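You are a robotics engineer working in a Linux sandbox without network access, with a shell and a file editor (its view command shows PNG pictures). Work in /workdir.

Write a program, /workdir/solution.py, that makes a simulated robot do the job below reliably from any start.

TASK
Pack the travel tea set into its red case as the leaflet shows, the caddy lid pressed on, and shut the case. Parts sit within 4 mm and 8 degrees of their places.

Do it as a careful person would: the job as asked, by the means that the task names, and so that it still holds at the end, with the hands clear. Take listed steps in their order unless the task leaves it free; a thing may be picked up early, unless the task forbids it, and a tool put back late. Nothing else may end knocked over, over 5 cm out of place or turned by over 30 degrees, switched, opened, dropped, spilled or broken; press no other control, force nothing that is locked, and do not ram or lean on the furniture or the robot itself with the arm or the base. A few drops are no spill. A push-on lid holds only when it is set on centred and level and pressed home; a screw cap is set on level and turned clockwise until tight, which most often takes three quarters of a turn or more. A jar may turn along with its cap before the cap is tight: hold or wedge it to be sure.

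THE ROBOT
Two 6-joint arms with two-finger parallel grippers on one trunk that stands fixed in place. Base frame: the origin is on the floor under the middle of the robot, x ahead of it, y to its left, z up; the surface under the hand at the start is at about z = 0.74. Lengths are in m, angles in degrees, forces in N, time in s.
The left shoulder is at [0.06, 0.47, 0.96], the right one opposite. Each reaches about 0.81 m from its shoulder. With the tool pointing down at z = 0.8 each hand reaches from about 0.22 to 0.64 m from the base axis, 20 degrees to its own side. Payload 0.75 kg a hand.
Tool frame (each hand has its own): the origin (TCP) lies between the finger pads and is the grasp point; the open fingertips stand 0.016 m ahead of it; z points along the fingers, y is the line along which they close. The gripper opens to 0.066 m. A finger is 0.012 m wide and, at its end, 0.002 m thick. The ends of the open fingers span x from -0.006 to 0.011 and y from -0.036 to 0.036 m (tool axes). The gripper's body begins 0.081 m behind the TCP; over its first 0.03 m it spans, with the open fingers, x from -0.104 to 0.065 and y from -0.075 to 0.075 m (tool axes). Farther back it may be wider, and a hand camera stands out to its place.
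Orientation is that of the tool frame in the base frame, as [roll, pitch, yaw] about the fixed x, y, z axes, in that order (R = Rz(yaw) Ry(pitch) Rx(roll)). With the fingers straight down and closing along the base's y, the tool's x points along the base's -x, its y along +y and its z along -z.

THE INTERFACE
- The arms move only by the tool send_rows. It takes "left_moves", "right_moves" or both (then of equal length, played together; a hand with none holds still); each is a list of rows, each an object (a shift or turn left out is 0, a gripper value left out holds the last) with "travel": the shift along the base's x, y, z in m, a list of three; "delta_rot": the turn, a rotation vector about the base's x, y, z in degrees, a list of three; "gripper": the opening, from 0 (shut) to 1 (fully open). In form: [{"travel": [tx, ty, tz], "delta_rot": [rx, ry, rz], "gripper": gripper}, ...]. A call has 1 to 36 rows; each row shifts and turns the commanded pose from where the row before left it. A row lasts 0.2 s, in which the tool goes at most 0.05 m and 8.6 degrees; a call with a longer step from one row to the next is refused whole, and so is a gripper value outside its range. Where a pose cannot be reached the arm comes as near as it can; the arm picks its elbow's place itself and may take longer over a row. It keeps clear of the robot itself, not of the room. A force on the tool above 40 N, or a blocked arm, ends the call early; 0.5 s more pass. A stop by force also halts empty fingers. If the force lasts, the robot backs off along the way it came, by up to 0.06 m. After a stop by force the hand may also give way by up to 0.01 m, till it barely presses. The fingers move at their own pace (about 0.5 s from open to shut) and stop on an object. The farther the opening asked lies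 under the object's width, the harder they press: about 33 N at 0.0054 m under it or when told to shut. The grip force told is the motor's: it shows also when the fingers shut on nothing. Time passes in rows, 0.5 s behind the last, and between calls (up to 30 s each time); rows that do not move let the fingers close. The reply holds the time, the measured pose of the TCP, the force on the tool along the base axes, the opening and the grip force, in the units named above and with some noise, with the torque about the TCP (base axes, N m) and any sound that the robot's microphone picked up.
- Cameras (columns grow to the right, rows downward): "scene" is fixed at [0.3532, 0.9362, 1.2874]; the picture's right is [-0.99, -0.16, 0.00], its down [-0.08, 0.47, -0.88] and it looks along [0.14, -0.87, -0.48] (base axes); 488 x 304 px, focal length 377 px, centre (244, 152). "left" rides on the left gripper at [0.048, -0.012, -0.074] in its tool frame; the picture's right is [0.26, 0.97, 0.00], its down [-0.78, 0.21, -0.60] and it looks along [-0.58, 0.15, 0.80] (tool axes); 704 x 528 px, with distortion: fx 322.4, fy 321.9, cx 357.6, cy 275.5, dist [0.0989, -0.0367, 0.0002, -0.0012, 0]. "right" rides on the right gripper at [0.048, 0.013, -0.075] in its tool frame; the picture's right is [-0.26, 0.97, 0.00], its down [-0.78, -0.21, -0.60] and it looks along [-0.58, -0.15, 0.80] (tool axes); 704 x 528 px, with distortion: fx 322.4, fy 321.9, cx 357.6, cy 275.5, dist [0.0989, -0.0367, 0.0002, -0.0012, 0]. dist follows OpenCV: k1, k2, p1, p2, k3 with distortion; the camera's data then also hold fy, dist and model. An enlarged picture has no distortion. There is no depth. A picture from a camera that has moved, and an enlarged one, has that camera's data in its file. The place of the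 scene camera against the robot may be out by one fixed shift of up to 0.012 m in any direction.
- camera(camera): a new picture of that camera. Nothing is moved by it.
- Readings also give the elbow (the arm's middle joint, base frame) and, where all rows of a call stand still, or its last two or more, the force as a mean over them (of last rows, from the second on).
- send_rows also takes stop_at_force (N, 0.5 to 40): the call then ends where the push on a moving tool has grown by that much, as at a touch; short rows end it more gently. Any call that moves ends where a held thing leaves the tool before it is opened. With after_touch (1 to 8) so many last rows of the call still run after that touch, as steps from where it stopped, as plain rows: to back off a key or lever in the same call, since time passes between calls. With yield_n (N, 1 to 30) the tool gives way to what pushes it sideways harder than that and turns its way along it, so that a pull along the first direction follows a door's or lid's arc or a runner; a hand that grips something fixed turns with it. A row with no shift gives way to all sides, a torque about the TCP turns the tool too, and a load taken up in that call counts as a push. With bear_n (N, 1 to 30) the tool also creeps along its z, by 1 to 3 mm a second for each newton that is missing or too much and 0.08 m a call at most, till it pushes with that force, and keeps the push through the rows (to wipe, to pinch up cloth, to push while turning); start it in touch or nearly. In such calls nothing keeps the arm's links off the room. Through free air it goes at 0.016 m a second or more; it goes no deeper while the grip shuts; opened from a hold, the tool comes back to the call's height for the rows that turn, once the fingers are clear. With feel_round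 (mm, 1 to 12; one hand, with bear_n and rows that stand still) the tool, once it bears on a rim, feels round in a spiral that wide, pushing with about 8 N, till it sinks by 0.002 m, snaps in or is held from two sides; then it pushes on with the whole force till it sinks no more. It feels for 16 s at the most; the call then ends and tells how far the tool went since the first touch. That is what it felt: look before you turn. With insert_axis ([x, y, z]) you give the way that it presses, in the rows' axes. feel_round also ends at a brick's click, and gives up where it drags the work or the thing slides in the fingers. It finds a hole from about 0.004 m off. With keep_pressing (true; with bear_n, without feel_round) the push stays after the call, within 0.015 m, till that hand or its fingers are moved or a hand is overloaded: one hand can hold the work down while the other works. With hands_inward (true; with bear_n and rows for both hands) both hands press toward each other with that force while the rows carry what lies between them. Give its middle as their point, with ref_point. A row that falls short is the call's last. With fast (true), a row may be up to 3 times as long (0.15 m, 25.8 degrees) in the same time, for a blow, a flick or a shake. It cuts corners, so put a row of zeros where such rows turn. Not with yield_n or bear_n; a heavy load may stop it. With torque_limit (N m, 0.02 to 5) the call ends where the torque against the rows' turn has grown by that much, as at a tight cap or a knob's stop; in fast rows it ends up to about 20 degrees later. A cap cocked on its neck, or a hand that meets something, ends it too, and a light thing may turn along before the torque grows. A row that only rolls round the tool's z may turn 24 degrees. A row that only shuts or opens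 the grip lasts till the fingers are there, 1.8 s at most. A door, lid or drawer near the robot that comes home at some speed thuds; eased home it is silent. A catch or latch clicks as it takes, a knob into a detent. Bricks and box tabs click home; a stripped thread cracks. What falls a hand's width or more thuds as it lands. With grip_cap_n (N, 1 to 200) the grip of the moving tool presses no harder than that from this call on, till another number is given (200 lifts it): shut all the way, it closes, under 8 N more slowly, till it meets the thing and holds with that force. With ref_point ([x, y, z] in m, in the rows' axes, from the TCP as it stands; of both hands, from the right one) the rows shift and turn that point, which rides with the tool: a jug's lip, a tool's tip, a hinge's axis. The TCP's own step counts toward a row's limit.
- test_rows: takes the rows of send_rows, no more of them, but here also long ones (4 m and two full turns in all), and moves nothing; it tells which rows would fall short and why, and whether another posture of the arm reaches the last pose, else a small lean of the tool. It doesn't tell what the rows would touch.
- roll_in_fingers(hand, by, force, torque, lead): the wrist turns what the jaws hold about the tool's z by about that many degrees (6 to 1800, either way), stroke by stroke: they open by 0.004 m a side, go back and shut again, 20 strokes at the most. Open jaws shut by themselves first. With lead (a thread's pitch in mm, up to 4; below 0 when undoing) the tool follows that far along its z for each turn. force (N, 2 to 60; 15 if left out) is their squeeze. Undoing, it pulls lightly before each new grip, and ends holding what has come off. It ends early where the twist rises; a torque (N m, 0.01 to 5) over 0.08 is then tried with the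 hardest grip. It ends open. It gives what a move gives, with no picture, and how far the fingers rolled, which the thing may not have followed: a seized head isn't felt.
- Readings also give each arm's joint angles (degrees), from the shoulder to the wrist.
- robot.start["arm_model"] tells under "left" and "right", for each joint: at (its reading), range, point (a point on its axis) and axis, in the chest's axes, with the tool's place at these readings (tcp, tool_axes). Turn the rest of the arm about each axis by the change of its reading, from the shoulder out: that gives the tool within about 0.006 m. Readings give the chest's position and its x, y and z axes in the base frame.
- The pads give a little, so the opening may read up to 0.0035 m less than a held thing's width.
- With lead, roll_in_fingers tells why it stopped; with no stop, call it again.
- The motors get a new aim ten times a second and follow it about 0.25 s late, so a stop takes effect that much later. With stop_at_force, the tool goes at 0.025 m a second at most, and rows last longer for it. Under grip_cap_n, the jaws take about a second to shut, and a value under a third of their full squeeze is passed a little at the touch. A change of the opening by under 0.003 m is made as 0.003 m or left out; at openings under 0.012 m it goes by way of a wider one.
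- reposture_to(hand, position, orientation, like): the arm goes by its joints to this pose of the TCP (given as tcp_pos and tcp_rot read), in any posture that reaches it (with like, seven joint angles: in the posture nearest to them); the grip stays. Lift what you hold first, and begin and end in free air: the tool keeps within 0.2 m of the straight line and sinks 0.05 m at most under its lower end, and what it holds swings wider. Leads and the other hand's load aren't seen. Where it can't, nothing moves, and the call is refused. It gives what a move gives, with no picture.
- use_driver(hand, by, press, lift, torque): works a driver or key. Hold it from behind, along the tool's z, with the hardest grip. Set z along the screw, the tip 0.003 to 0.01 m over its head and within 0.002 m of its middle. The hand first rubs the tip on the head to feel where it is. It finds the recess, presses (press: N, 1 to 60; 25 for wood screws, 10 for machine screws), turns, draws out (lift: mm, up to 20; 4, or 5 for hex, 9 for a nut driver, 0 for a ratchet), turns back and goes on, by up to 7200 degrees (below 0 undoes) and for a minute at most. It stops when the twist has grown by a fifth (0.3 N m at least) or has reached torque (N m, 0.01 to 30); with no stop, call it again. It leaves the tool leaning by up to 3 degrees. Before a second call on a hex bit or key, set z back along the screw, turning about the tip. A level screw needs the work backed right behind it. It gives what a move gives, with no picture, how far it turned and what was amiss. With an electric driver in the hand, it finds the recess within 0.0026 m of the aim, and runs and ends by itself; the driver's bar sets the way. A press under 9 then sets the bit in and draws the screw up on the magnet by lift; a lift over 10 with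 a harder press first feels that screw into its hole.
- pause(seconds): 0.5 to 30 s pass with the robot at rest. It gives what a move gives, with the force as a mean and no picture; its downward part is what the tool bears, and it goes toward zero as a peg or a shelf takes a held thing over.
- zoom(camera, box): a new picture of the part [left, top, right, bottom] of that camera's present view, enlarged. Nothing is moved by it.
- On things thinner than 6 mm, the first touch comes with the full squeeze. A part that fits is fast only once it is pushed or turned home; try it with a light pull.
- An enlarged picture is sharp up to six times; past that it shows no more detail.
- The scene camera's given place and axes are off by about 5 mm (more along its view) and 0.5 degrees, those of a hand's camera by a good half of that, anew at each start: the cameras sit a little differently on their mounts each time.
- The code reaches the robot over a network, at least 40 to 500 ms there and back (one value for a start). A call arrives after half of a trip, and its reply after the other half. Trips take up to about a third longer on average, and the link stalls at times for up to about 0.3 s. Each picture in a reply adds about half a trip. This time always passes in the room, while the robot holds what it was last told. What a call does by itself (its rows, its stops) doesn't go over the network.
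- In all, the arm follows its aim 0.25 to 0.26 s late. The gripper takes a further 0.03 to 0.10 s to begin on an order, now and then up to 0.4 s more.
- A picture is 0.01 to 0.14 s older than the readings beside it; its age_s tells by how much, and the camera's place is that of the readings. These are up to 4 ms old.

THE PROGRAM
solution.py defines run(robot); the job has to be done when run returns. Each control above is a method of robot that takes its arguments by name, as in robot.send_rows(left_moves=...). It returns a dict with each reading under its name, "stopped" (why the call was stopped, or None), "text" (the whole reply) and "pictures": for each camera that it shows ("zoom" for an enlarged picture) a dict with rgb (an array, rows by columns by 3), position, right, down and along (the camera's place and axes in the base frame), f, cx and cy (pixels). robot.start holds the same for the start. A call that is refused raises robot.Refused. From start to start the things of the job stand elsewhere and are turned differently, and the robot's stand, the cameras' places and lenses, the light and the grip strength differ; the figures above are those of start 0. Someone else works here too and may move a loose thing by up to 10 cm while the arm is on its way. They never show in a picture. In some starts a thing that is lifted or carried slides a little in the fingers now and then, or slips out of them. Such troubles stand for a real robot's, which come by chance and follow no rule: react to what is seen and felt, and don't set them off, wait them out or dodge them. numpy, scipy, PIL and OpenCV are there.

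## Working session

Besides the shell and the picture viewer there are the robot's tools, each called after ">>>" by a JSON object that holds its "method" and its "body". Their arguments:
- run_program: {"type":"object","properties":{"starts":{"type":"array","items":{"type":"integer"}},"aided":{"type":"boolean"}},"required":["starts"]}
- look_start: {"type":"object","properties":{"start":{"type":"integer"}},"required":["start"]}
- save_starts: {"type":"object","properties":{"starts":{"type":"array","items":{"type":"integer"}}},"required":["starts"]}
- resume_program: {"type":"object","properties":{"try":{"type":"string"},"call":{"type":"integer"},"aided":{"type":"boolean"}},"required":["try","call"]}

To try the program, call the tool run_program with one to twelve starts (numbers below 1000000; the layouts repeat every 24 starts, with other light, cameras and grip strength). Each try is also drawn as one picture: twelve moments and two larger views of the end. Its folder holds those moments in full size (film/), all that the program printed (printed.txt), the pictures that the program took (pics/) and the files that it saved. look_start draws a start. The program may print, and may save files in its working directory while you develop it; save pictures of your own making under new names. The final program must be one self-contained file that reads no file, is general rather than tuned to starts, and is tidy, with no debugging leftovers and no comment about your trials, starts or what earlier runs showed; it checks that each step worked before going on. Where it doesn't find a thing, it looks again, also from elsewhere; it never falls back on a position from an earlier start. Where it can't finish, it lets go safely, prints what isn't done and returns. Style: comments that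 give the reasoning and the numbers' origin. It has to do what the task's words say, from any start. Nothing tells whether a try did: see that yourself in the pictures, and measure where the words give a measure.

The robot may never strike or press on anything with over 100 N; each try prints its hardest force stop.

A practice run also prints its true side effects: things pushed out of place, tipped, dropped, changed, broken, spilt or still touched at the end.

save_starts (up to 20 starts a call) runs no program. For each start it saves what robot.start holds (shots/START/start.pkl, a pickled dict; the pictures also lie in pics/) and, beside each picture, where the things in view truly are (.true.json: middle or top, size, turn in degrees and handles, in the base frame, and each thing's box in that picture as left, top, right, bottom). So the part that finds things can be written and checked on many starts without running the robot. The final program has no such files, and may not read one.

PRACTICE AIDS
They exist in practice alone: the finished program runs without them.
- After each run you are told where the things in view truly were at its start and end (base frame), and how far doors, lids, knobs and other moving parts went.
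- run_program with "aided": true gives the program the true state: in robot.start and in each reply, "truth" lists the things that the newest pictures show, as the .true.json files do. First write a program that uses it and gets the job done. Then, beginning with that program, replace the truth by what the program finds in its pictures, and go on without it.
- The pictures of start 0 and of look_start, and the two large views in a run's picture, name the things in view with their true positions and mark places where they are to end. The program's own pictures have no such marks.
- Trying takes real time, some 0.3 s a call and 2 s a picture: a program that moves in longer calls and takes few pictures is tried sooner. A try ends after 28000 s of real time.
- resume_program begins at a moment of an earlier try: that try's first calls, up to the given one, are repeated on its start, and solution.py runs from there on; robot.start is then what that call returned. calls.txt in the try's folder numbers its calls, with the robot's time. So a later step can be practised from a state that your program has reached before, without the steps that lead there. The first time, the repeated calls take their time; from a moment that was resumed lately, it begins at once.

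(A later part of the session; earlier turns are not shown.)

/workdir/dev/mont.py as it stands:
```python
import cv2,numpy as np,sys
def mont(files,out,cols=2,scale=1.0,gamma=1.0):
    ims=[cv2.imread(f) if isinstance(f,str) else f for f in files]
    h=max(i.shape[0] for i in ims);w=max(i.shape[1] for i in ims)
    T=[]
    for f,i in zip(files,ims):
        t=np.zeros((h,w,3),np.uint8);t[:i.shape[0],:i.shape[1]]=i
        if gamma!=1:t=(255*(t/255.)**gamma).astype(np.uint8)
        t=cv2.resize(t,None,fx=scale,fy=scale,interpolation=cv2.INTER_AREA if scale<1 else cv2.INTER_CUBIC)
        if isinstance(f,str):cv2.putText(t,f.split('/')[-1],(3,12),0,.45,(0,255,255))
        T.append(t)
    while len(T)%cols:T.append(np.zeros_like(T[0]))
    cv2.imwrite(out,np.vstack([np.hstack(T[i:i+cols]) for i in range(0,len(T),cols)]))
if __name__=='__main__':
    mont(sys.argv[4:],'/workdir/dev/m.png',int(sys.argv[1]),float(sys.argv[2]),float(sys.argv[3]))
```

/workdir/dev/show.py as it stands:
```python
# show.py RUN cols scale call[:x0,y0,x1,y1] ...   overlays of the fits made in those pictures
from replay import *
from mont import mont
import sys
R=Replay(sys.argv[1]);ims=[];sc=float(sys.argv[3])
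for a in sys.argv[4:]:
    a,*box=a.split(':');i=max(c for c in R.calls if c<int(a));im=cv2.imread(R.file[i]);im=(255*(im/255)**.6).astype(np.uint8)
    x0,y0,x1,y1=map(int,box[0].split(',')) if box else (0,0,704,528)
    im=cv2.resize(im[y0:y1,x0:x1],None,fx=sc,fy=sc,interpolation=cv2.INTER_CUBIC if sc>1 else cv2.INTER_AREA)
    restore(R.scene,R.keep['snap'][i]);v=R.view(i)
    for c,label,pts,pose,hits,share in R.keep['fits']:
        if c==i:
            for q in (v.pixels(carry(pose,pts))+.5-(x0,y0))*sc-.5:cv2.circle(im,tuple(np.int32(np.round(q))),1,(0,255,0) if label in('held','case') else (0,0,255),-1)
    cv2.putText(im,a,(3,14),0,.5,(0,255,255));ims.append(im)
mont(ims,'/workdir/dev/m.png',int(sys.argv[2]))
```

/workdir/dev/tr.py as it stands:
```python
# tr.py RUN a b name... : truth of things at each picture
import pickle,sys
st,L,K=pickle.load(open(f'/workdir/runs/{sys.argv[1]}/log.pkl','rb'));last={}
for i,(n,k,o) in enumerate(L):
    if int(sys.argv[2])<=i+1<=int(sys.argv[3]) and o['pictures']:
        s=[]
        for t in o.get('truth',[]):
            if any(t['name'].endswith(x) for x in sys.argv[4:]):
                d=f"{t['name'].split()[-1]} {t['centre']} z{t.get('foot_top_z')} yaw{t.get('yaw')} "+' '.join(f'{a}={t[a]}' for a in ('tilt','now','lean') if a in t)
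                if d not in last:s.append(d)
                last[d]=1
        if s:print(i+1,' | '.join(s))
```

>>> {"method": "run_program", "body": {"starts": [0,2,5,6,8,10,11,12], "aided": true}}

```text
start 0: the program ran to its end; ended at 1071 s after 743 calls; force stops 0; side effects: none; picture: runs/023_start0/film.png
truly, at the start (base frame, m): tea case middle [0.438, -0.104, 0.756], turned -96.0 degrees; clay teapot middle [0.518, -0.385, 0.769], turned 83.0 degrees; infuser basket middle [0.633, 0.264, 0.762], turned -30.0 degrees; porcelain jug middle [0.423, 0.277, 0.774], turned -10.0 degrees; brass strainer middle [0.537, -0.533, 0.752], turned -65.0 degrees; small tea caddy middle [0.355, 0.192, 0.77], turned 179.0 degrees; caddy stopper middle [0.554, 0.441, 0.75], turned -139.0 degrees; small tea cup middle [0.529, 0.155, 0.758], turned -111.0 degrees; small tea cup middle [0.538, 0.291, 0.758], turned -4.0 degrees; small tea cup middle [0.403, -0.448, 0.758], turned 43.0 degrees; small tea cup middle [0.362, -0.351, 0.758], turned 74.0 degrees; bamboo tongs middle [0.412, 0.387, 0.748], turned -5.0 degrees; bamboo scoop middle [0.639, -0.421, 0.748], turned 52.0 degrees; caddy lid middle [0.336, -0.537, 0.756], turned 107.0 degrees; tea case lid middle [0.631, -0.123, 0.874], turned to 102.0 degrees (shut 0.0, open 102.0)
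truly, at the end (base frame, m): tea case middle [0.405, -0.077, 0.756], turned -90.0 degrees; clay teapot middle [0.456, 0.021, 0.783], turned -90.0 degrees; infuser basket middle [0.463, 0.02, 0.798], turned -61.0 degrees; teapot lid middle [0.463, 0.021, 0.826], turned -15.0 degrees; porcelain jug middle [0.459, -0.072, 0.787], turned -90.0 degrees; brass strainer middle [0.464, -0.071, 0.818], turned -4.0 degrees; small tea caddy middle [0.463, -0.161, 0.784], turned 116.0 degrees; small tea cup middle [0.342, -0.042, 0.772], turned -143.0 degrees; small tea cup middle [0.342, 0.03, 0.772], turned -43.0 degrees; small tea cup middle [0.339, -0.186, 0.772], turned 94.0 degrees; small tea cup middle [0.341, -0.112, 0.772], turned 105.0 degrees; bamboo tongs middle [0.401, -0.02, 0.771], turned -90.0 degrees; bamboo scoop middle [0.4, -0.166, 0.771], turned 90.0 degrees; caddy lid middle [0.463, -0.161, 0.818], turned 67.0 degrees
truly, parts that move: tea case lid turns from 0 (shut) to 102 (open) degrees: 102 at the start, 102 to 102 on the way, 102 at the end
Not done, as no way on was found. The case is not shut. Not

start 2: the program ran to its end; ended at 228 s after 105 calls; force stops 0; side effects: none; picture: runs/023_start2/film.png
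truly, at the start (base frame, m): tea case middle [0.499, 0.003, 0.756], turned -86.0 degrees; clay teapot middle [0.389, -0.323, 0.769], turned 177.0 degrees; infuser basket middle [0.61, 0.214, 0.762], turned -5.0 degrees; teapot lid middle [0.377, -0.505, 0.752], turned -14.0 degrees; porcelain jug middle [0.334, 0.23, 0.774], turned -93.0 degrees; brass strainer middle [0.535, -0.277, 0.752], turned -8.0 degrees; small tea caddy middle [0.421, 0.275, 0.77], turned -134.0 degrees; caddy stopper middle [0.595, 0.461, 0.75], turned 58.0 degrees; small tea cup middle [0.611, 0.308, 0.758], turned 39.0 degrees; small tea cup middle [0.529, 0.306, 0.758], turned 7.0 degrees; small tea cup middle [0.645, -0.236, 0.758], turned -156.0 degrees; small tea cup middle [0.476, -0.372, 0.758], turned 43.0 degrees; bamboo tongs middle [0.42, 0.399, 0.748], turned 14.0 degrees; bamboo scoop middle [0.623, -0.378, 0.748], turned -74.0 degrees; caddy lid middle [0.421, -0.234, 0.756], turned 149.0 degrees; tea case lid middle [0.692, 0.015, 0.874], turned to 102.0 degrees (shut 0.0, open 102.0)
truly, at the end (base frame, m): tea case middle [0.499, 0.003, 0.756], turned -86.0 degrees; clay teapot middle [0.389, -0.323, 0.769], turned 177.0 degrees; infuser basket middle [0.61, 0.214, 0.762], turned -5.0 degrees; teapot lid middle [0.377, -0.505, 0.752], turned -14.0 degrees; porcelain jug middle [0.334, 0.23, 0.774], turned -93.0 degrees; brass strainer middle [0.535, -0.277, 0.752], turned -8.0 degrees; small tea caddy middle [0.421, 0.275, 0.77], turned -134.0 degrees; caddy stopper middle [0.595, 0.461, 0.75], turned 58.0 degrees; small tea cup middle [0.611, 0.308, 0.758], turned 39.0 degrees; small tea cup middle [0.529, 0.306, 0.758], turned 7.0 degrees; small tea cup middle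 [0.476, -0.372, 0.758], turned 43.0 degrees; bamboo tongs middle [0.42, 0.399, 0.748], turned 14.0 degrees; bamboo scoop middle [0.623, -0.378, 0.748], turned -74.0 degrees; caddy lid middle [0.421, -0.234, 0.756], turned 149.0 degrees
truly, parts that move: tea case lid turns from 0 (shut) to 102 (open) degrees: 102 at the start, 102 to 102 on the way, 102 at the end
Not done, as no way on was found. The case is not shut. Not

start 5: the program ran to its end; ended at 1241 s after 863 calls; force stops 3, the hardest at 40 N; side effects: none; picture: runs/023_start5/film.png
truly, at the start (base frame, m): tea case middle [0.512, -0.039, 0.756], turned -86.0 degrees; clay teapot middle [0.283, -0.167, 0.769], turned -20.0 degrees; infuser basket middle [0.472, 0.274, 0.762], turned 38.0 degrees; teapot lid middle [0.331, -0.475, 0.752], turned 174.0 degrees; porcelain jug middle [0.368, 0.248, 0.774], turned 167.0 degrees; brass strainer middle [0.552, -0.479, 0.752], turned -153.0 degrees; small tea caddy middle [0.281, 0.232, 0.77], turned -31.0 degrees; caddy stopper middle [0.442, 0.46, 0.75], turned -5.0 degrees; small tea cup middle [0.569, 0.481, 0.758], turned -65.0 degrees; small tea cup middle [0.339, 0.105, 0.758], turned 164.0 degrees; small tea cup middle [0.697, -0.209, 0.758], turned -165.0 degrees; small tea cup middle [0.395, -0.328, 0.758], turned -99.0 degrees; bamboo tongs middle [0.477, 0.374, 0.748], turned 5.0 degrees; bamboo scoop middle [0.298, -0.294, 0.748], turned -67.0 degrees; caddy lid middle [0.512, -0.289, 0.756], turned 6.0 degrees; tea case lid middle [0.705, -0.026, 0.874], turned to 102.0 degrees (shut 0.0, open 102.0)
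truly, at the end (base frame, m): tea case middle [0.419, 0.002, 0.756], turned -89.0 degrees; clay teapot middle [0.469, 0.099, 0.783], turned -79.0 degrees; infuser basket middle [0.476, 0.1, 0.798], turned 21.0 degrees; teapot lid middle [0.477, 0.1, 0.826], turned 35.0 degrees; porcelain jug middle [0.471, 0.009, 0.787], turned -89.0 degrees; brass strainer middle [0.476, 0.009, 0.818], turned -46.0 degrees; small tea caddy middle [0.478, -0.082, 0.784], turned 16.0 degrees; small tea cup middle [0.354, 0.108, 0.772], turned -125.0 degrees; small tea cup middle [0.354, 0.036, 0.772], turned 164.0 degrees; small tea cup middle [0.356, -0.034, 0.772], turned -180.0 degrees; small tea cup middle [0.357, -0.106, 0.772], turned -66.0 degrees; bamboo tongs middle [0.414, 0.061, 0.771], turned -90.0 degrees; bamboo scoop middle [0.417, -0.087, 0.771], turned 91.0 degrees; caddy lid middle [0.478, -0.082, 0.818], turned 27.0 degrees
truly, parts that move: tea case lid turns from 0 (shut) to 102 (open) degrees: 102 at the start, 102 to 102 on the way, 102 at the end
Not done, as no way on was found. The case is not shut. Not

start 6: the program ran to its end; ended at 1278 s after 955 calls; force stops 0; side effects: none; picture: runs/023_start6/film.png
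truly, at the start (base frame, m): tea case middle [0.463, -0.005, 0.756], turned -88.0 degrees; clay teapot middle [0.321, -0.262, 0.769], turned -26.0 degrees; infuser basket middle [0.587, 0.215, 0.762], turned 69.0 degrees; teapot lid middle [0.4, -0.428, 0.752], turned -125.0 degrees; porcelain jug middle [0.325, 0.301, 0.774], turned -171.0 degrees; brass strainer middle [0.49, -0.259, 0.752], turned -82.0 degrees; small tea caddy middle [0.334, 0.205, 0.77], turned -80.0 degrees; caddy stopper middle [0.347, 0.391, 0.75], turned 150.0 degrees; small tea cup middle [0.473, 0.215, 0.758], turned -114.0 degrees; small tea cup middle [0.447, 0.298, 0.758], turned 59.0 degrees; small tea cup middle [0.53, -0.337, 0.758], turned -167.0 degrees; small tea cup middle [0.307, -0.372, 0.758], turned 149.0 degrees; bamboo tongs middle [0.606, 0.288, 0.748], turned 175.0 degrees; bamboo scoop middle [0.73, -0.309, 0.748], turned 71.0 degrees; caddy lid middle [0.627, -0.241, 0.756], turned 72.0 degrees; tea case lid middle [0.656, 0.003, 0.874], turned to 102.0 degrees (shut 0.0, open 102.0)
truly, at the end (base frame, m): tea case middle [0.461, -0.005, 0.756], turned -89.0 degrees; clay teapot middle [0.511, 0.094, 0.783], turned -99.0 degrees; infuser basket middle [0.518, 0.093, 0.798], turned 53.0 degrees; teapot lid middle [0.519, 0.093, 0.826], turned 11.0 degrees; porcelain jug middle [0.515, 0.002, 0.787], turned -88.0 degrees; brass strainer middle [0.52, 0.001, 0.818], turned -19.0 degrees; small tea caddy middle [0.521, -0.089, 0.784], turned -144.0 degrees; small tea cup middle [0.396, 0.03, 0.772], turned -136.0 degrees; small tea cup middle [0.395, 0.101, 0.772], turned 29.0 degrees; small tea cup middle [0.398, -0.041, 0.772], turned -133.0 degrees; small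 tea cup middle [0.398, -0.114, 0.772], turned -180.0 degrees; bamboo tongs middle [0.457, 0.051, 0.771], turned -89.0 degrees; bamboo scoop middle [0.46, -0.095, 0.771], turned 91.0 degrees; caddy lid middle [0.521, -0.089, 0.818], turned 70.0 degrees
truly, parts that move: tea case lid turns from 0 (shut) to 102 (open) degrees: 102 at the start, 102 to 102 on the way, 102 at the end
Not done, as no way on was found. The case is not shut. Not

start 8: the program ran to its end; ended at 1281 s after 903 calls; force stops 0; side effects: none; picture: runs/023_start8/film.png
truly, at the start (base frame, m): tea case middle [0.448, -0.129, 0.756], turned -74.0 degrees; clay teapot middle [0.372, -0.426, 0.769], turned 101.0 degrees; infuser basket middle [0.583, 0.288, 0.762], turned -93.0 degrees; teapot lid middle [0.526, -0.374, 0.752], turned 102.0 degrees; porcelain jug middle [0.4, 0.344, 0.774], turned -114.0 degrees; brass strainer middle [0.737, -0.519, 0.752], turned 21.0 degrees; small tea caddy middle [0.352, 0.136, 0.77], turned 108.0 degrees; caddy stopper middle [0.369, 0.247, 0.75], turned 78.0 degrees; small tea cup middle [0.446, 0.147, 0.758], turned 155.0 degrees; small tea cup middle [0.607, 0.385, 0.758], turned 22.0 degrees; small tea cup middle [0.529, -0.51, 0.758], turned 19.0 degrees; small tea cup middle [0.526, -0.592, 0.758], turned -4.0 degrees; bamboo tongs middle [0.595, 0.151, 0.748], turned 72.0 degrees; bamboo scoop middle [0.752, -0.302, 0.748], turned 80.0 degrees; caddy lid middle [0.345, -0.519, 0.756], turned -165.0 degrees; tea case lid middle [0.634, -0.076, 0.874], turned to 102.0 degrees (shut 0.0, open 102.0)
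truly, at the end (base frame, m): tea case middle [0.445, -0.13, 0.756], turned -75.0 degrees; clay teapot middle [0.469, -0.022, 0.783], turned -77.0 degrees; infuser basket middle [0.476, -0.019, 0.798], turned -121.0 degrees; teapot lid middle [0.476, -0.019, 0.826], turned 128.0 degrees; porcelain jug middle [0.495, -0.111, 0.787], turned -75.0 degrees; brass strainer middle [0.499, -0.11, 0.818], turned 96.0 degrees; small tea caddy middle [0.523, -0.197, 0.784], turned 103.0 degrees; small tea cup middle [0.374, -0.113, 0.772], turned 94.0 degrees; small tea cup middle [0.356, -0.043, 0.772], turned -37.0 degrees; small tea cup middle [0.394, -0.181, 0.772], turned 64.0 degrees; small tea cup middle [0.413, -0.251, 0.772], turned 45.0 degrees; bamboo tongs middle [0.427, -0.076, 0.771], turned -75.0 degrees; bamboo scoop middle [0.467, -0.217, 0.771], turned 105.0 degrees; caddy lid middle [0.523, -0.197, 0.818], turned 159.0 degrees
truly, parts that move: tea case lid turns from 0 (shut) to 102 (open) degrees: 102 at the start, 102 to 102 on the way, 102 at the end
Not done, as no way on was found. The case is not shut. Not

start 10: the program ran to its end; ended at 1193 s after 797 calls; force stops 0; side effects: none; picture: runs/023_start10/film.png
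truly, at the start (base frame, m): tea case middle [0.46, -0.11, 0.756], turned -90.0 degrees; clay teapot middle [0.334, -0.614, 0.769], turned 100.0 degrees; infuser basket middle [0.476, 0.128, 0.762], turned -157.0 degrees; teapot lid middle [0.342, -0.36, 0.752], turned 107.0 degrees; porcelain jug middle [0.359, 0.3, 0.774], turned 6.0 degrees; brass strainer middle [0.674, -0.421, 0.752], turned -5.0 degrees; small tea caddy middle [0.383, 0.114, 0.77], turned -179.0 degrees; caddy stopper middle [0.42, 0.21, 0.75], turned 178.0 degrees; small tea cup middle [0.62, 0.103, 0.758], turned -116.0 degrees; small tea cup middle [0.492, 0.304, 0.758], turned -101.0 degrees; small tea cup middle [0.471, -0.346, 0.758], turned -72.0 degrees; small tea cup middle [0.361, -0.497, 0.758], turned -67.0 degrees; bamboo tongs middle [0.635, 0.297, 0.748], turned 117.0 degrees; bamboo scoop middle [0.449, -0.522, 0.748], turned -50.0 degrees; caddy lid middle [0.562, -0.463, 0.756], turned 53.0 degrees; tea case lid middle [0.653, -0.11, 0.874], turned to 102.0 degrees (shut 0.0, open 102.0)
truly, at the end (base frame, m): tea case middle [0.466, -0.11, 0.756], turned -89.0 degrees; clay teapot middle [0.514, -0.01, 0.783], turned -92.0 degrees; infuser basket middle [0.521, -0.009, 0.798], turned -138.0 degrees; teapot lid middle [0.522, -0.009, 0.826], turned 62.0 degrees; porcelain jug middle [0.519, -0.102, 0.787], turned -88.0 degrees; brass strainer middle [0.525, -0.102, 0.818], turned 37.0 degrees; small tea caddy middle [0.526, -0.192, 0.784], turned 115.0 degrees; small tea cup middle [0.401, -0.077, 0.772], turned -141.0 degrees; small tea cup middle [0.4, -0.005, 0.772], turned -137.0 degrees; small tea cup middle [0.404, -0.147, 0.772], turned -50.0 degrees; small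 tea cup middle [0.404, -0.219, 0.772], turned -16.0 degrees; bamboo tongs middle [0.46, -0.053, 0.771], turned -89.0 degrees; bamboo scoop middle [0.464, -0.2, 0.771], turned 91.0 degrees; caddy lid middle [0.526, -0.192, 0.818], turned 85.0 degrees
truly, parts that move: tea case lid turns from 0 (shut) to 102 (open) degrees: 102 at the start, 102 to 102 on the way, 102 at the end
Not done, as no way on was found. The case is not shut. Not

start 11: the program ran to its end; ended at 298 s after 120 calls; force stops 0; side effects: tea tongs is still touched; picture: runs/023_start11/film.png
truly, at the start (base frame, m): tea case middle [0.388, -0.052, 0.756], turned -89.0 degrees; clay teapot middle [0.376, -0.281, 0.769], turned -57.0 degrees; infuser basket middle [0.435, 0.394, 0.762], turned -95.0 degrees; teapot lid middle [0.673, -0.367, 0.752], turned -179.0 degrees; porcelain jug middle [0.32, 0.269, 0.774], turned -89.0 degrees; brass strainer middle [0.391, -0.445, 0.752], turned 7.0 degrees; small tea caddy middle [0.543, 0.313, 0.77], turned -87.0 degrees; caddy stopper middle [0.425, 0.269, 0.75], turned -141.0 degrees; small tea cup middle [0.469, 0.169, 0.758], turned 78.0 degrees; small tea cup middle [0.336, 0.166, 0.758], turned -37.0 degrees; small tea cup middle [0.281, -0.413, 0.758], turned 62.0 degrees; small tea cup middle [0.469, -0.259, 0.758], turned 4.0 degrees; bamboo tongs middle [0.587, 0.14, 0.748], turned 153.0 degrees; bamboo scoop middle [0.546, -0.35, 0.748], turned 34.0 degrees; caddy lid middle [0.337, -0.53, 0.756], turned 90.0 degrees; tea case lid middle [0.581, -0.049, 0.874], turned to 102.0 degrees (shut 0.0, open 102.0)
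truly, at the end (base frame, m): tea case middle [0.388, -0.052, 0.756], turned -89.0 degrees; clay teapot middle [0.376, -0.281, 0.769], turned -57.0 degrees; infuser basket middle [0.435, 0.394, 0.762], turned -95.0 degrees; teapot lid middle [0.673, -0.367, 0.752], turned -179.0 degrees; porcelain jug middle [0.32, 0.269, 0.774], turned -89.0 degrees; brass strainer middle [0.391, -0.445, 0.752], turned 7.0 degrees; small tea caddy middle [0.543, 0.313, 0.77], turned -87.0 degrees; caddy stopper middle [0.425, 0.269, 0.75], turned -141.0 degrees; small tea cup middle [0.469, 0.169, 0.758], turned 78.0 degrees; small tea cup middle [0.336, 0.166, 0.758], turned -37.0 degrees; small tea cup middle [0.281, -0.413, 0.758], turned 62.0 degrees; small tea cup middle [0.469, -0.259, 0.758], turned 4.0 degrees; bamboo tongs middle [0.282, 0.473, 0.913], turned -180.0 degrees; bamboo scoop middle [0.546, -0.35, 0.748], turned 34.0 degrees; caddy lid middle [0.337, -0.53, 0.756], turned 90.0 degrees
truly, parts that move: tea case lid turns from 0 (shut) to 102 (open) degrees: 102 at the start, 102 to 102 on the way, 102 at the end
Not done, as no way on was found. The case is not shut. Not 
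The left hand stays where it is:

start 12: the program ran to its end; ended at 1222 s after 826 calls; force stops 0; side effects: none; picture: runs/023_start12/film.png
truly, at the start (base frame, m): tea case middle [0.383, -0.067, 0.756], turned -90.0 degrees; clay teapot middle [0.318, -0.365, 0.769], turned 175.0 degrees; infuser basket middle [0.522, 0.446, 0.762], turned 148.0 degrees; teapot lid middle [0.305, -0.275, 0.752], turned -19.0 degrees; porcelain jug middle [0.298, 0.368, 0.774], turned 131.0 degrees; brass strainer middle [0.534, -0.373, 0.752], turned 35.0 degrees; small tea caddy middle [0.479, 0.173, 0.77], turned 114.0 degrees; caddy stopper middle [0.443, 0.327, 0.75], turned -149.0 degrees; small tea cup middle [0.296, 0.161, 0.758], turned 17.0 degrees; small tea cup middle [0.334, 0.241, 0.758], turned -112.0 degrees; small tea cup middle [0.646, -0.239, 0.758], turned -39.0 degrees; small tea cup middle [0.5, -0.505, 0.758], turned -28.0 degrees; bamboo tongs middle [0.6, 0.211, 0.748], turned 93.0 degrees; bamboo scoop middle [0.362, -0.48, 0.748], turned 54.0 degrees; caddy lid middle [0.326, -0.575, 0.756], turned 35.0 degrees; tea case lid middle [0.576, -0.068, 0.874], turned to 102.0 degrees (shut 0.0, open 102.0)
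truly, at the end (base frame, m): tea case middle [0.387, -0.068, 0.756], turned -90.0 degrees; clay teapot middle [0.437, 0.032, 0.783], turned -101.0 degrees; infuser basket middle [0.445, 0.031, 0.798], turned 103.0 degrees; teapot lid middle [0.444, 0.031, 0.826], turned 55.0 degrees; porcelain jug middle [0.439, -0.061, 0.787], turned -90.0 degrees; brass strainer middle [0.444, -0.062, 0.818], turned 71.0 degrees; small tea caddy middle [0.445, -0.152, 0.784], turned 60.0 degrees; small tea cup middle [0.323, -0.034, 0.772], turned 12.0 degrees; small tea cup middle [0.322, 0.039, 0.772], turned -132.0 degrees; small tea cup middle [0.324, -0.104, 0.772], turned -94.0 degrees; small tea cup middle [0.324, -0.177, 0.772], turned 20.0 degrees; bamboo tongs middle [0.383, -0.011, 0.771], turned -90.0 degrees; bamboo scoop middle [0.382, -0.159, 0.771], turned 90.0 degrees; caddy lid middle [0.445, -0.152, 0.818], turned 156.0 degrees
truly, parts that move: tea case lid turns from 0 (shut) to 102 (open) degrees: 102 at the start, 102 to 102 on the way, 102 at the end
Not done, as no way on was found. The case is not shut. Not
```

```bash
cd /workdir && cat > dev/tro.sh <<'E'
#!/bin/bash
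# tro.sh RUN : troubles per start, repeated ones folded
for d in /workdir/runs/$1_start*; do echo "--- $(basename $d) $(grep real $d/notes.txt)"; grep -E "PRINT" $d/notes.txt | sed 's/PRINT //; s/Trouble: //; s/(the readings.*//; s/; the commanded.*//' | awk '{k=$1; $1=""; if($0!=p){if(n)print k0,p,"x"n; p=$0;k0=k;n=0} n++} END{print k0,p,"x"n}' | cut -c1-${2:-120}; done
E
chmod +x dev/tro.sh; dev/tro.sh 023
```

```text
--- 023_start0 [743] real 1382.61 cpu 106.59 
[703]  the teapot lid is not where it was x1
[719]  the stopper has left its place x1
[723]  neither hand can move the stopper from where it is x3
[735]  neither hand can press there x1
[739]  neither hand can move the stopper from where it is x1
[739]  Not done, as no way on was found. The case is not shut. Not packed: stopper x1
--- 023_start10 [797] real 1470.59 cpu 90.64 
[418]  the strainer is not where it was x1
[763]  the stopper is not where it was x1
[773]  neither hand can move the stopper from where it is x6
[793]  Not done, as no way on was found. The case is not shut. Not packed: stopper x1
--- 023_start11 [120] real 466.44 cpu 76.60 
[89]  the tongs cannot be set down as it is held x1
[94]  there is no place to put the tongs down x6
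[117]  Not done, as no way on was found. The case is not shut. Not packed: tongs, scoop, teapot, basket, teapot lid, jug
[120]  The left hand stays where it is: there is no place to put the tongs down x1
--- 023_start12 [826] real 1559.07 cpu 158.03 
[792]  the stopper is not where it was x1
[802]  neither hand can move the stopper from where it is x6
[822]  Not done, as no way on was found. The case is not shut. Not packed: stopper x1
--- 023_start2 [105] real 287.60 cpu 39.23 
[76]  there is no place for the case at which all can be reached x7
[100]  Not done, as no way on was found. The case is not shut. Not packed: tongs, scoop, teapot, basket, teapot lid, jug
--- 023_start5 [863] real 1600.30 cpu 137.50 
[394]  the strainer is not where it was x1
[547]  the right arm: stopped in row 1 (right hand): the force on the tool passed its limit at 40 N x3
[836]  the stopper has left its place x1
[840]  neither hand can move the stopper from where it is x6
[860]  Not done, as no way on was found. The case is not shut. Not packed: stopper x1
--- 023_start6 [955] real 1604.92 cpu 118.34 
[192]  the scoop is not where it was x2
[577]  the strainer is not where it was x1
[921]  the stopper is not where it was x1
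[931]  neither hand can move the stopper from where it is x6
[951]  Not done, as no way on was found. The case is not shut. Not packed: stopper x1
--- 023_start8 [903] real 1575.50 cpu 115.23 
[171]  the scoop is not where it was x3
[503]  the strainer is not where it was x1
[863]  the stopper is not where it was x1
[879]  neither hand can move the stopper from where it is x6
[899]  Not done, as no way on was found. The case is not shut. Not packed: stopper x1
```

```bash
cd /workdir && cat > dev/n.sh <<'E'
#!/bin/bash
# n.sh RUN a b [pattern] : notes between calls a and b
awk -v a=$2 -v b=$3 '{k=substr($1,2)+0; if(k>=a&&k<=b)print}' /workdir/runs/$1/notes.txt | grep -E "${4:-.}" | grep -v "find \|  slid" | sed 's/  */ /g' | cut -c1-${5:-150}
E
chmod +x dev/n.sh; dev/n.sh 023_start11 76 90 "tongs|held|open"; python3 dev/tr.py 023_start11 80 92 tongs; dev/n.sh 023_start8 150 200 "scoop|held|open"; python3 dev/tr.py 023_start8 150 260 scoop; for s in 5 6 12 0 8; do echo "-- $s"; awk '/===== pack teapot t/{f=1} /===== pack teapot lid/{exit} f' runs/023_start$s/notes.txt | grep -E "plan teapot|see teapot [0-9]|held" | head -7 | sed 's/  */ /g'; python3 dev/tr.py 023_start$s 70 400 'clay teapot' | awk '{printf "%s:%s ",$1,$8}'; echo; done
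```

```text
[76] taken tongs 0.34 
[76] plan tongs left cost=5.96 direct=inf grip=[180.,35.,-20.] via=[0.38,0.19]
[76] ===== pack tongs t 167.70 
[76] plan tongs left cost=6.35 direct=inf grip=[180.,35.,-20.] via=[0.58,0.42]
[78] see tongs 144/172 [-1.,0.6,-0.8,0.,0.,-0.2] 
[86] see tongs 159/174 [-0.3,-0.1,-0.4,0.,0.,-0.] 
[87] opening 15.10 width 16.00 
[89] see held 61/134 [-8.7,-0.2,-8.2,0.6,16.6,-0.3] 
[89] PRINT Trouble: the tongs cannot be set down as it is held 
86 tongs [0.587, 0.14, 0.748] z[0.74, 0.756] yaw153.0 tilt=0
89 tongs [0.587, 0.141, 0.772] z[0.762, 0.782] yaw139.0 tilt=18
[155] ===== pack scoop t 270.60 
[155] plan scoop right cost=7.19 direct=inf grip=[-0.,30.,-30.] via=[0.63,-0.39]
[158] see scoop 85/96 [0.5,-1.1,1.2,0.,-0.,-0.1] 
[168] see scoop 63/94 [0.2,-0.4,0.1,0.,-0.1,-0.2] 
[169] opening 1.80 width 28.00 
[171] PRINT Trouble: the scoop is not where it was 
[182] taken scoop 0.43 
[182] ===== pack scoop' t 322.20 
[182] plan scoop right cost=6.93 direct=inf grip=[0.,35.,-20.] via=[0.65,-0.45]
[184] see scoop 96/106 [0.5,-0.9,0.4,0.,-0.,-0.2] 
[195] see scoop 79/96 [0.1,0.2,-0.1,0.,-0.,-0.1] 
[196] opening 1.80 width 28.00 
[198] PRINT Trouble: the scoop is not where it was 
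155 scoop [0.752, -0.302, 0.748] z[0.74, 0.756] yaw80.0 tilt=0
171 scoop [0.751, -0.305, 0.773] z[0.76, 0.786] yaw64.0 tilt=20
176 scoop [0.757, -0.306, 0.748] z[0.74, 0.756] yaw64.0 tilt=0
198 scoop [0.759, -0.308, 0.774] z[0.76, 0.787] yaw53.0 tilt=13
205 scoop [0.762, -0.309, 0.748] z[0.74, 0.756] yaw53.0 tilt=0
224 scoop [0.765, -0.314, 0.773] z[0.763, 0.782] yaw44.0 tilt=4
229 scoop [0.767, -0.317, 0.748] z[0.74, 0.756] yaw43.0 tilt=0
249 scoop [0.767, -0.317, 0.767] z[0.758, 0.776] yaw44.0 tilt=6
251 scoop [0.472, -0.221, 0.801] z[0.791, 0.81] yaw106.0 tilt=4
-- 5
[231] plan teapot right cost=2.07 direct=2.07 grip=[120.,40.,0.] via=None
[233] see teapot 108/151 [0.,0.4,0.1,-0.1,-0.,12.3] 
[243] see teapot 108/140 [-0.2,-0.6,-0.1,-0.,-0.1,-9.6] 
[246] see held 99/121 [0.3,-0.5,0.1,1.1,0.1,1.3] 
[249] see held 100/121 [0.,-0.,0.,-0.1,0.,-0.1] 
[271] see teapot 56/144 [-2.8,3.9,0.1,0.,0.1,-1.5] 
[271] see teapot 100/144 [-0.4,1.8,1.7,0.1,-0.,0.7] 
70:yaw-20.0 91:yaw-20.0 93:yaw-52.0 106:yaw-51.0 246:yaw-51.0 249:yaw-80.0 271:yaw-79.0 
-- 6
[299] plan teapot right cost=3.41 direct=3.41 grip=[120.,45.,0.] via=None
[301] see teapot 100/152 [0.8,2.3,3.3,-0.1,-0.1,1.2] 
[311] see teapot 117/160 [0.4,-0.4,0.,-0.1,-0.1,2.] 
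[314] see held 128/157 [-0.4,0.1,0.,0.1,0.3,0.1] 
[316] see held 111/157 [0.1,0.1,0.1,-0.1,0.3,0.1] 
[328] see held 126/154 [0.,-0.,0.,0.7,-0.2,0.5] 
[338] see held 120/153 [0.,0.,0.,0.1,-0.,0.] 
70:yaw-26.0 314:yaw-26.0 316:yaw-94.0 328:yaw-93.0 338:yaw-92.0 348:yaw-91.0 358:yaw-91.0 370:yaw-91.0 382:yaw-93.0 396:yaw-92.0 
-- 12
[215] plan teapot right cost=0.48 direct=0.48 grip=[127.5,20.,0.] via=None
[217] see teapot 116/153 [0.4,0.3,0.5,-0.1,0.,12.2] 
[226] see teapot 113/149 [0.1,0.,0.1,-0.1,0.,1.] 
[229] see held 111/138 [-0.,-0.7,-0.9,0.5,0.,2.1] 
[231] see held 112/136 [-0.,-0.1,0.,0.2,0.,0.8] 
[250] see teapot 65/144 [-1.3,1.5,0.1,0.,0.,-1.8] 
[250] see teapot 103/144 [-0.4,0.5,1.8,0.1,0.1,-3.1] 
70:yaw175.0 229:yaw175.0 231:yaw-100.0 250:yaw-101.0 
-- 0
[170] plan teapot right cost=1.16 direct=1.16 grip=[-60.,-15.,0.] via=None
[172] see teapot 117/144 [1.,-2.,1.9,-0.,-0.,-1.9] 
[181] see teapot 104/136 [-0.,-0.2,0.2,-0.,0.,0.2] 
[184] see held 106/129 [-0.1,0.2,-0.1,0.3,-0.4,0.2] 
[187] see held 108/129 [0.4,0.1,-0.3,-0.4,1.1,0.] 
[201] see teapot 97/144 [-0.3,-0.6,0.1,-0.,-0.,-0.4] 
[216] see held 101/113 [-0.6,0.,0.3,-0.1,-0.9,0.] 
71:yaw83.0 184:yaw83.0 187:yaw-90.0 201:yaw-90.0 
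-- 8
[269] plan teapot right cost=0.48 direct=0.48 grip=[127.5,10.,0.] via=None
[272] see teapot 111/144 [-0.3,0.2,0.5,0.,0.,-2.8] 
[281] see teapot 101/141 [0.,-0.1,0.1,-0.1,-0.,3.7] 
[284] see held 105/130 [-0.4,0.1,-0.1,-0.,0.2,-0.4] 
[287] see held 97/130 [0.,-0.,-0.,-0.,0.,-0.5] 
[307] see teapot 79/144 [-0.7,1.3,0.1,0.,0.,-0.3] 
[307] see teapot 99/144 [-0.5,1.,1.3,0.2,0.,-0.3] 
70:yaw101.0 284:yaw101.0 287:yaw-77.0 307:yaw-77.0 340:yaw-76.0 
```

```bash
cd /workdir/dev && python3 show.py 023_start12 4 1.0 217:200,60,520,380 226:200,60,520,380 231:200,60,520,380 250:200,60,520,380 && cp m.png m1.png && python3 show.py 023_start5 4 1.0 233:200,60,520,380 243:200,60,520,380 249:200,60,520,380 271:200,60,520,380 && python3 -c "
import cv2,numpy as np
cv2.imwrite('m.png',np.vstack([cv2.imread('m1.png'),cv2.imread('m.png')]))"
```

```text
(no output)
```

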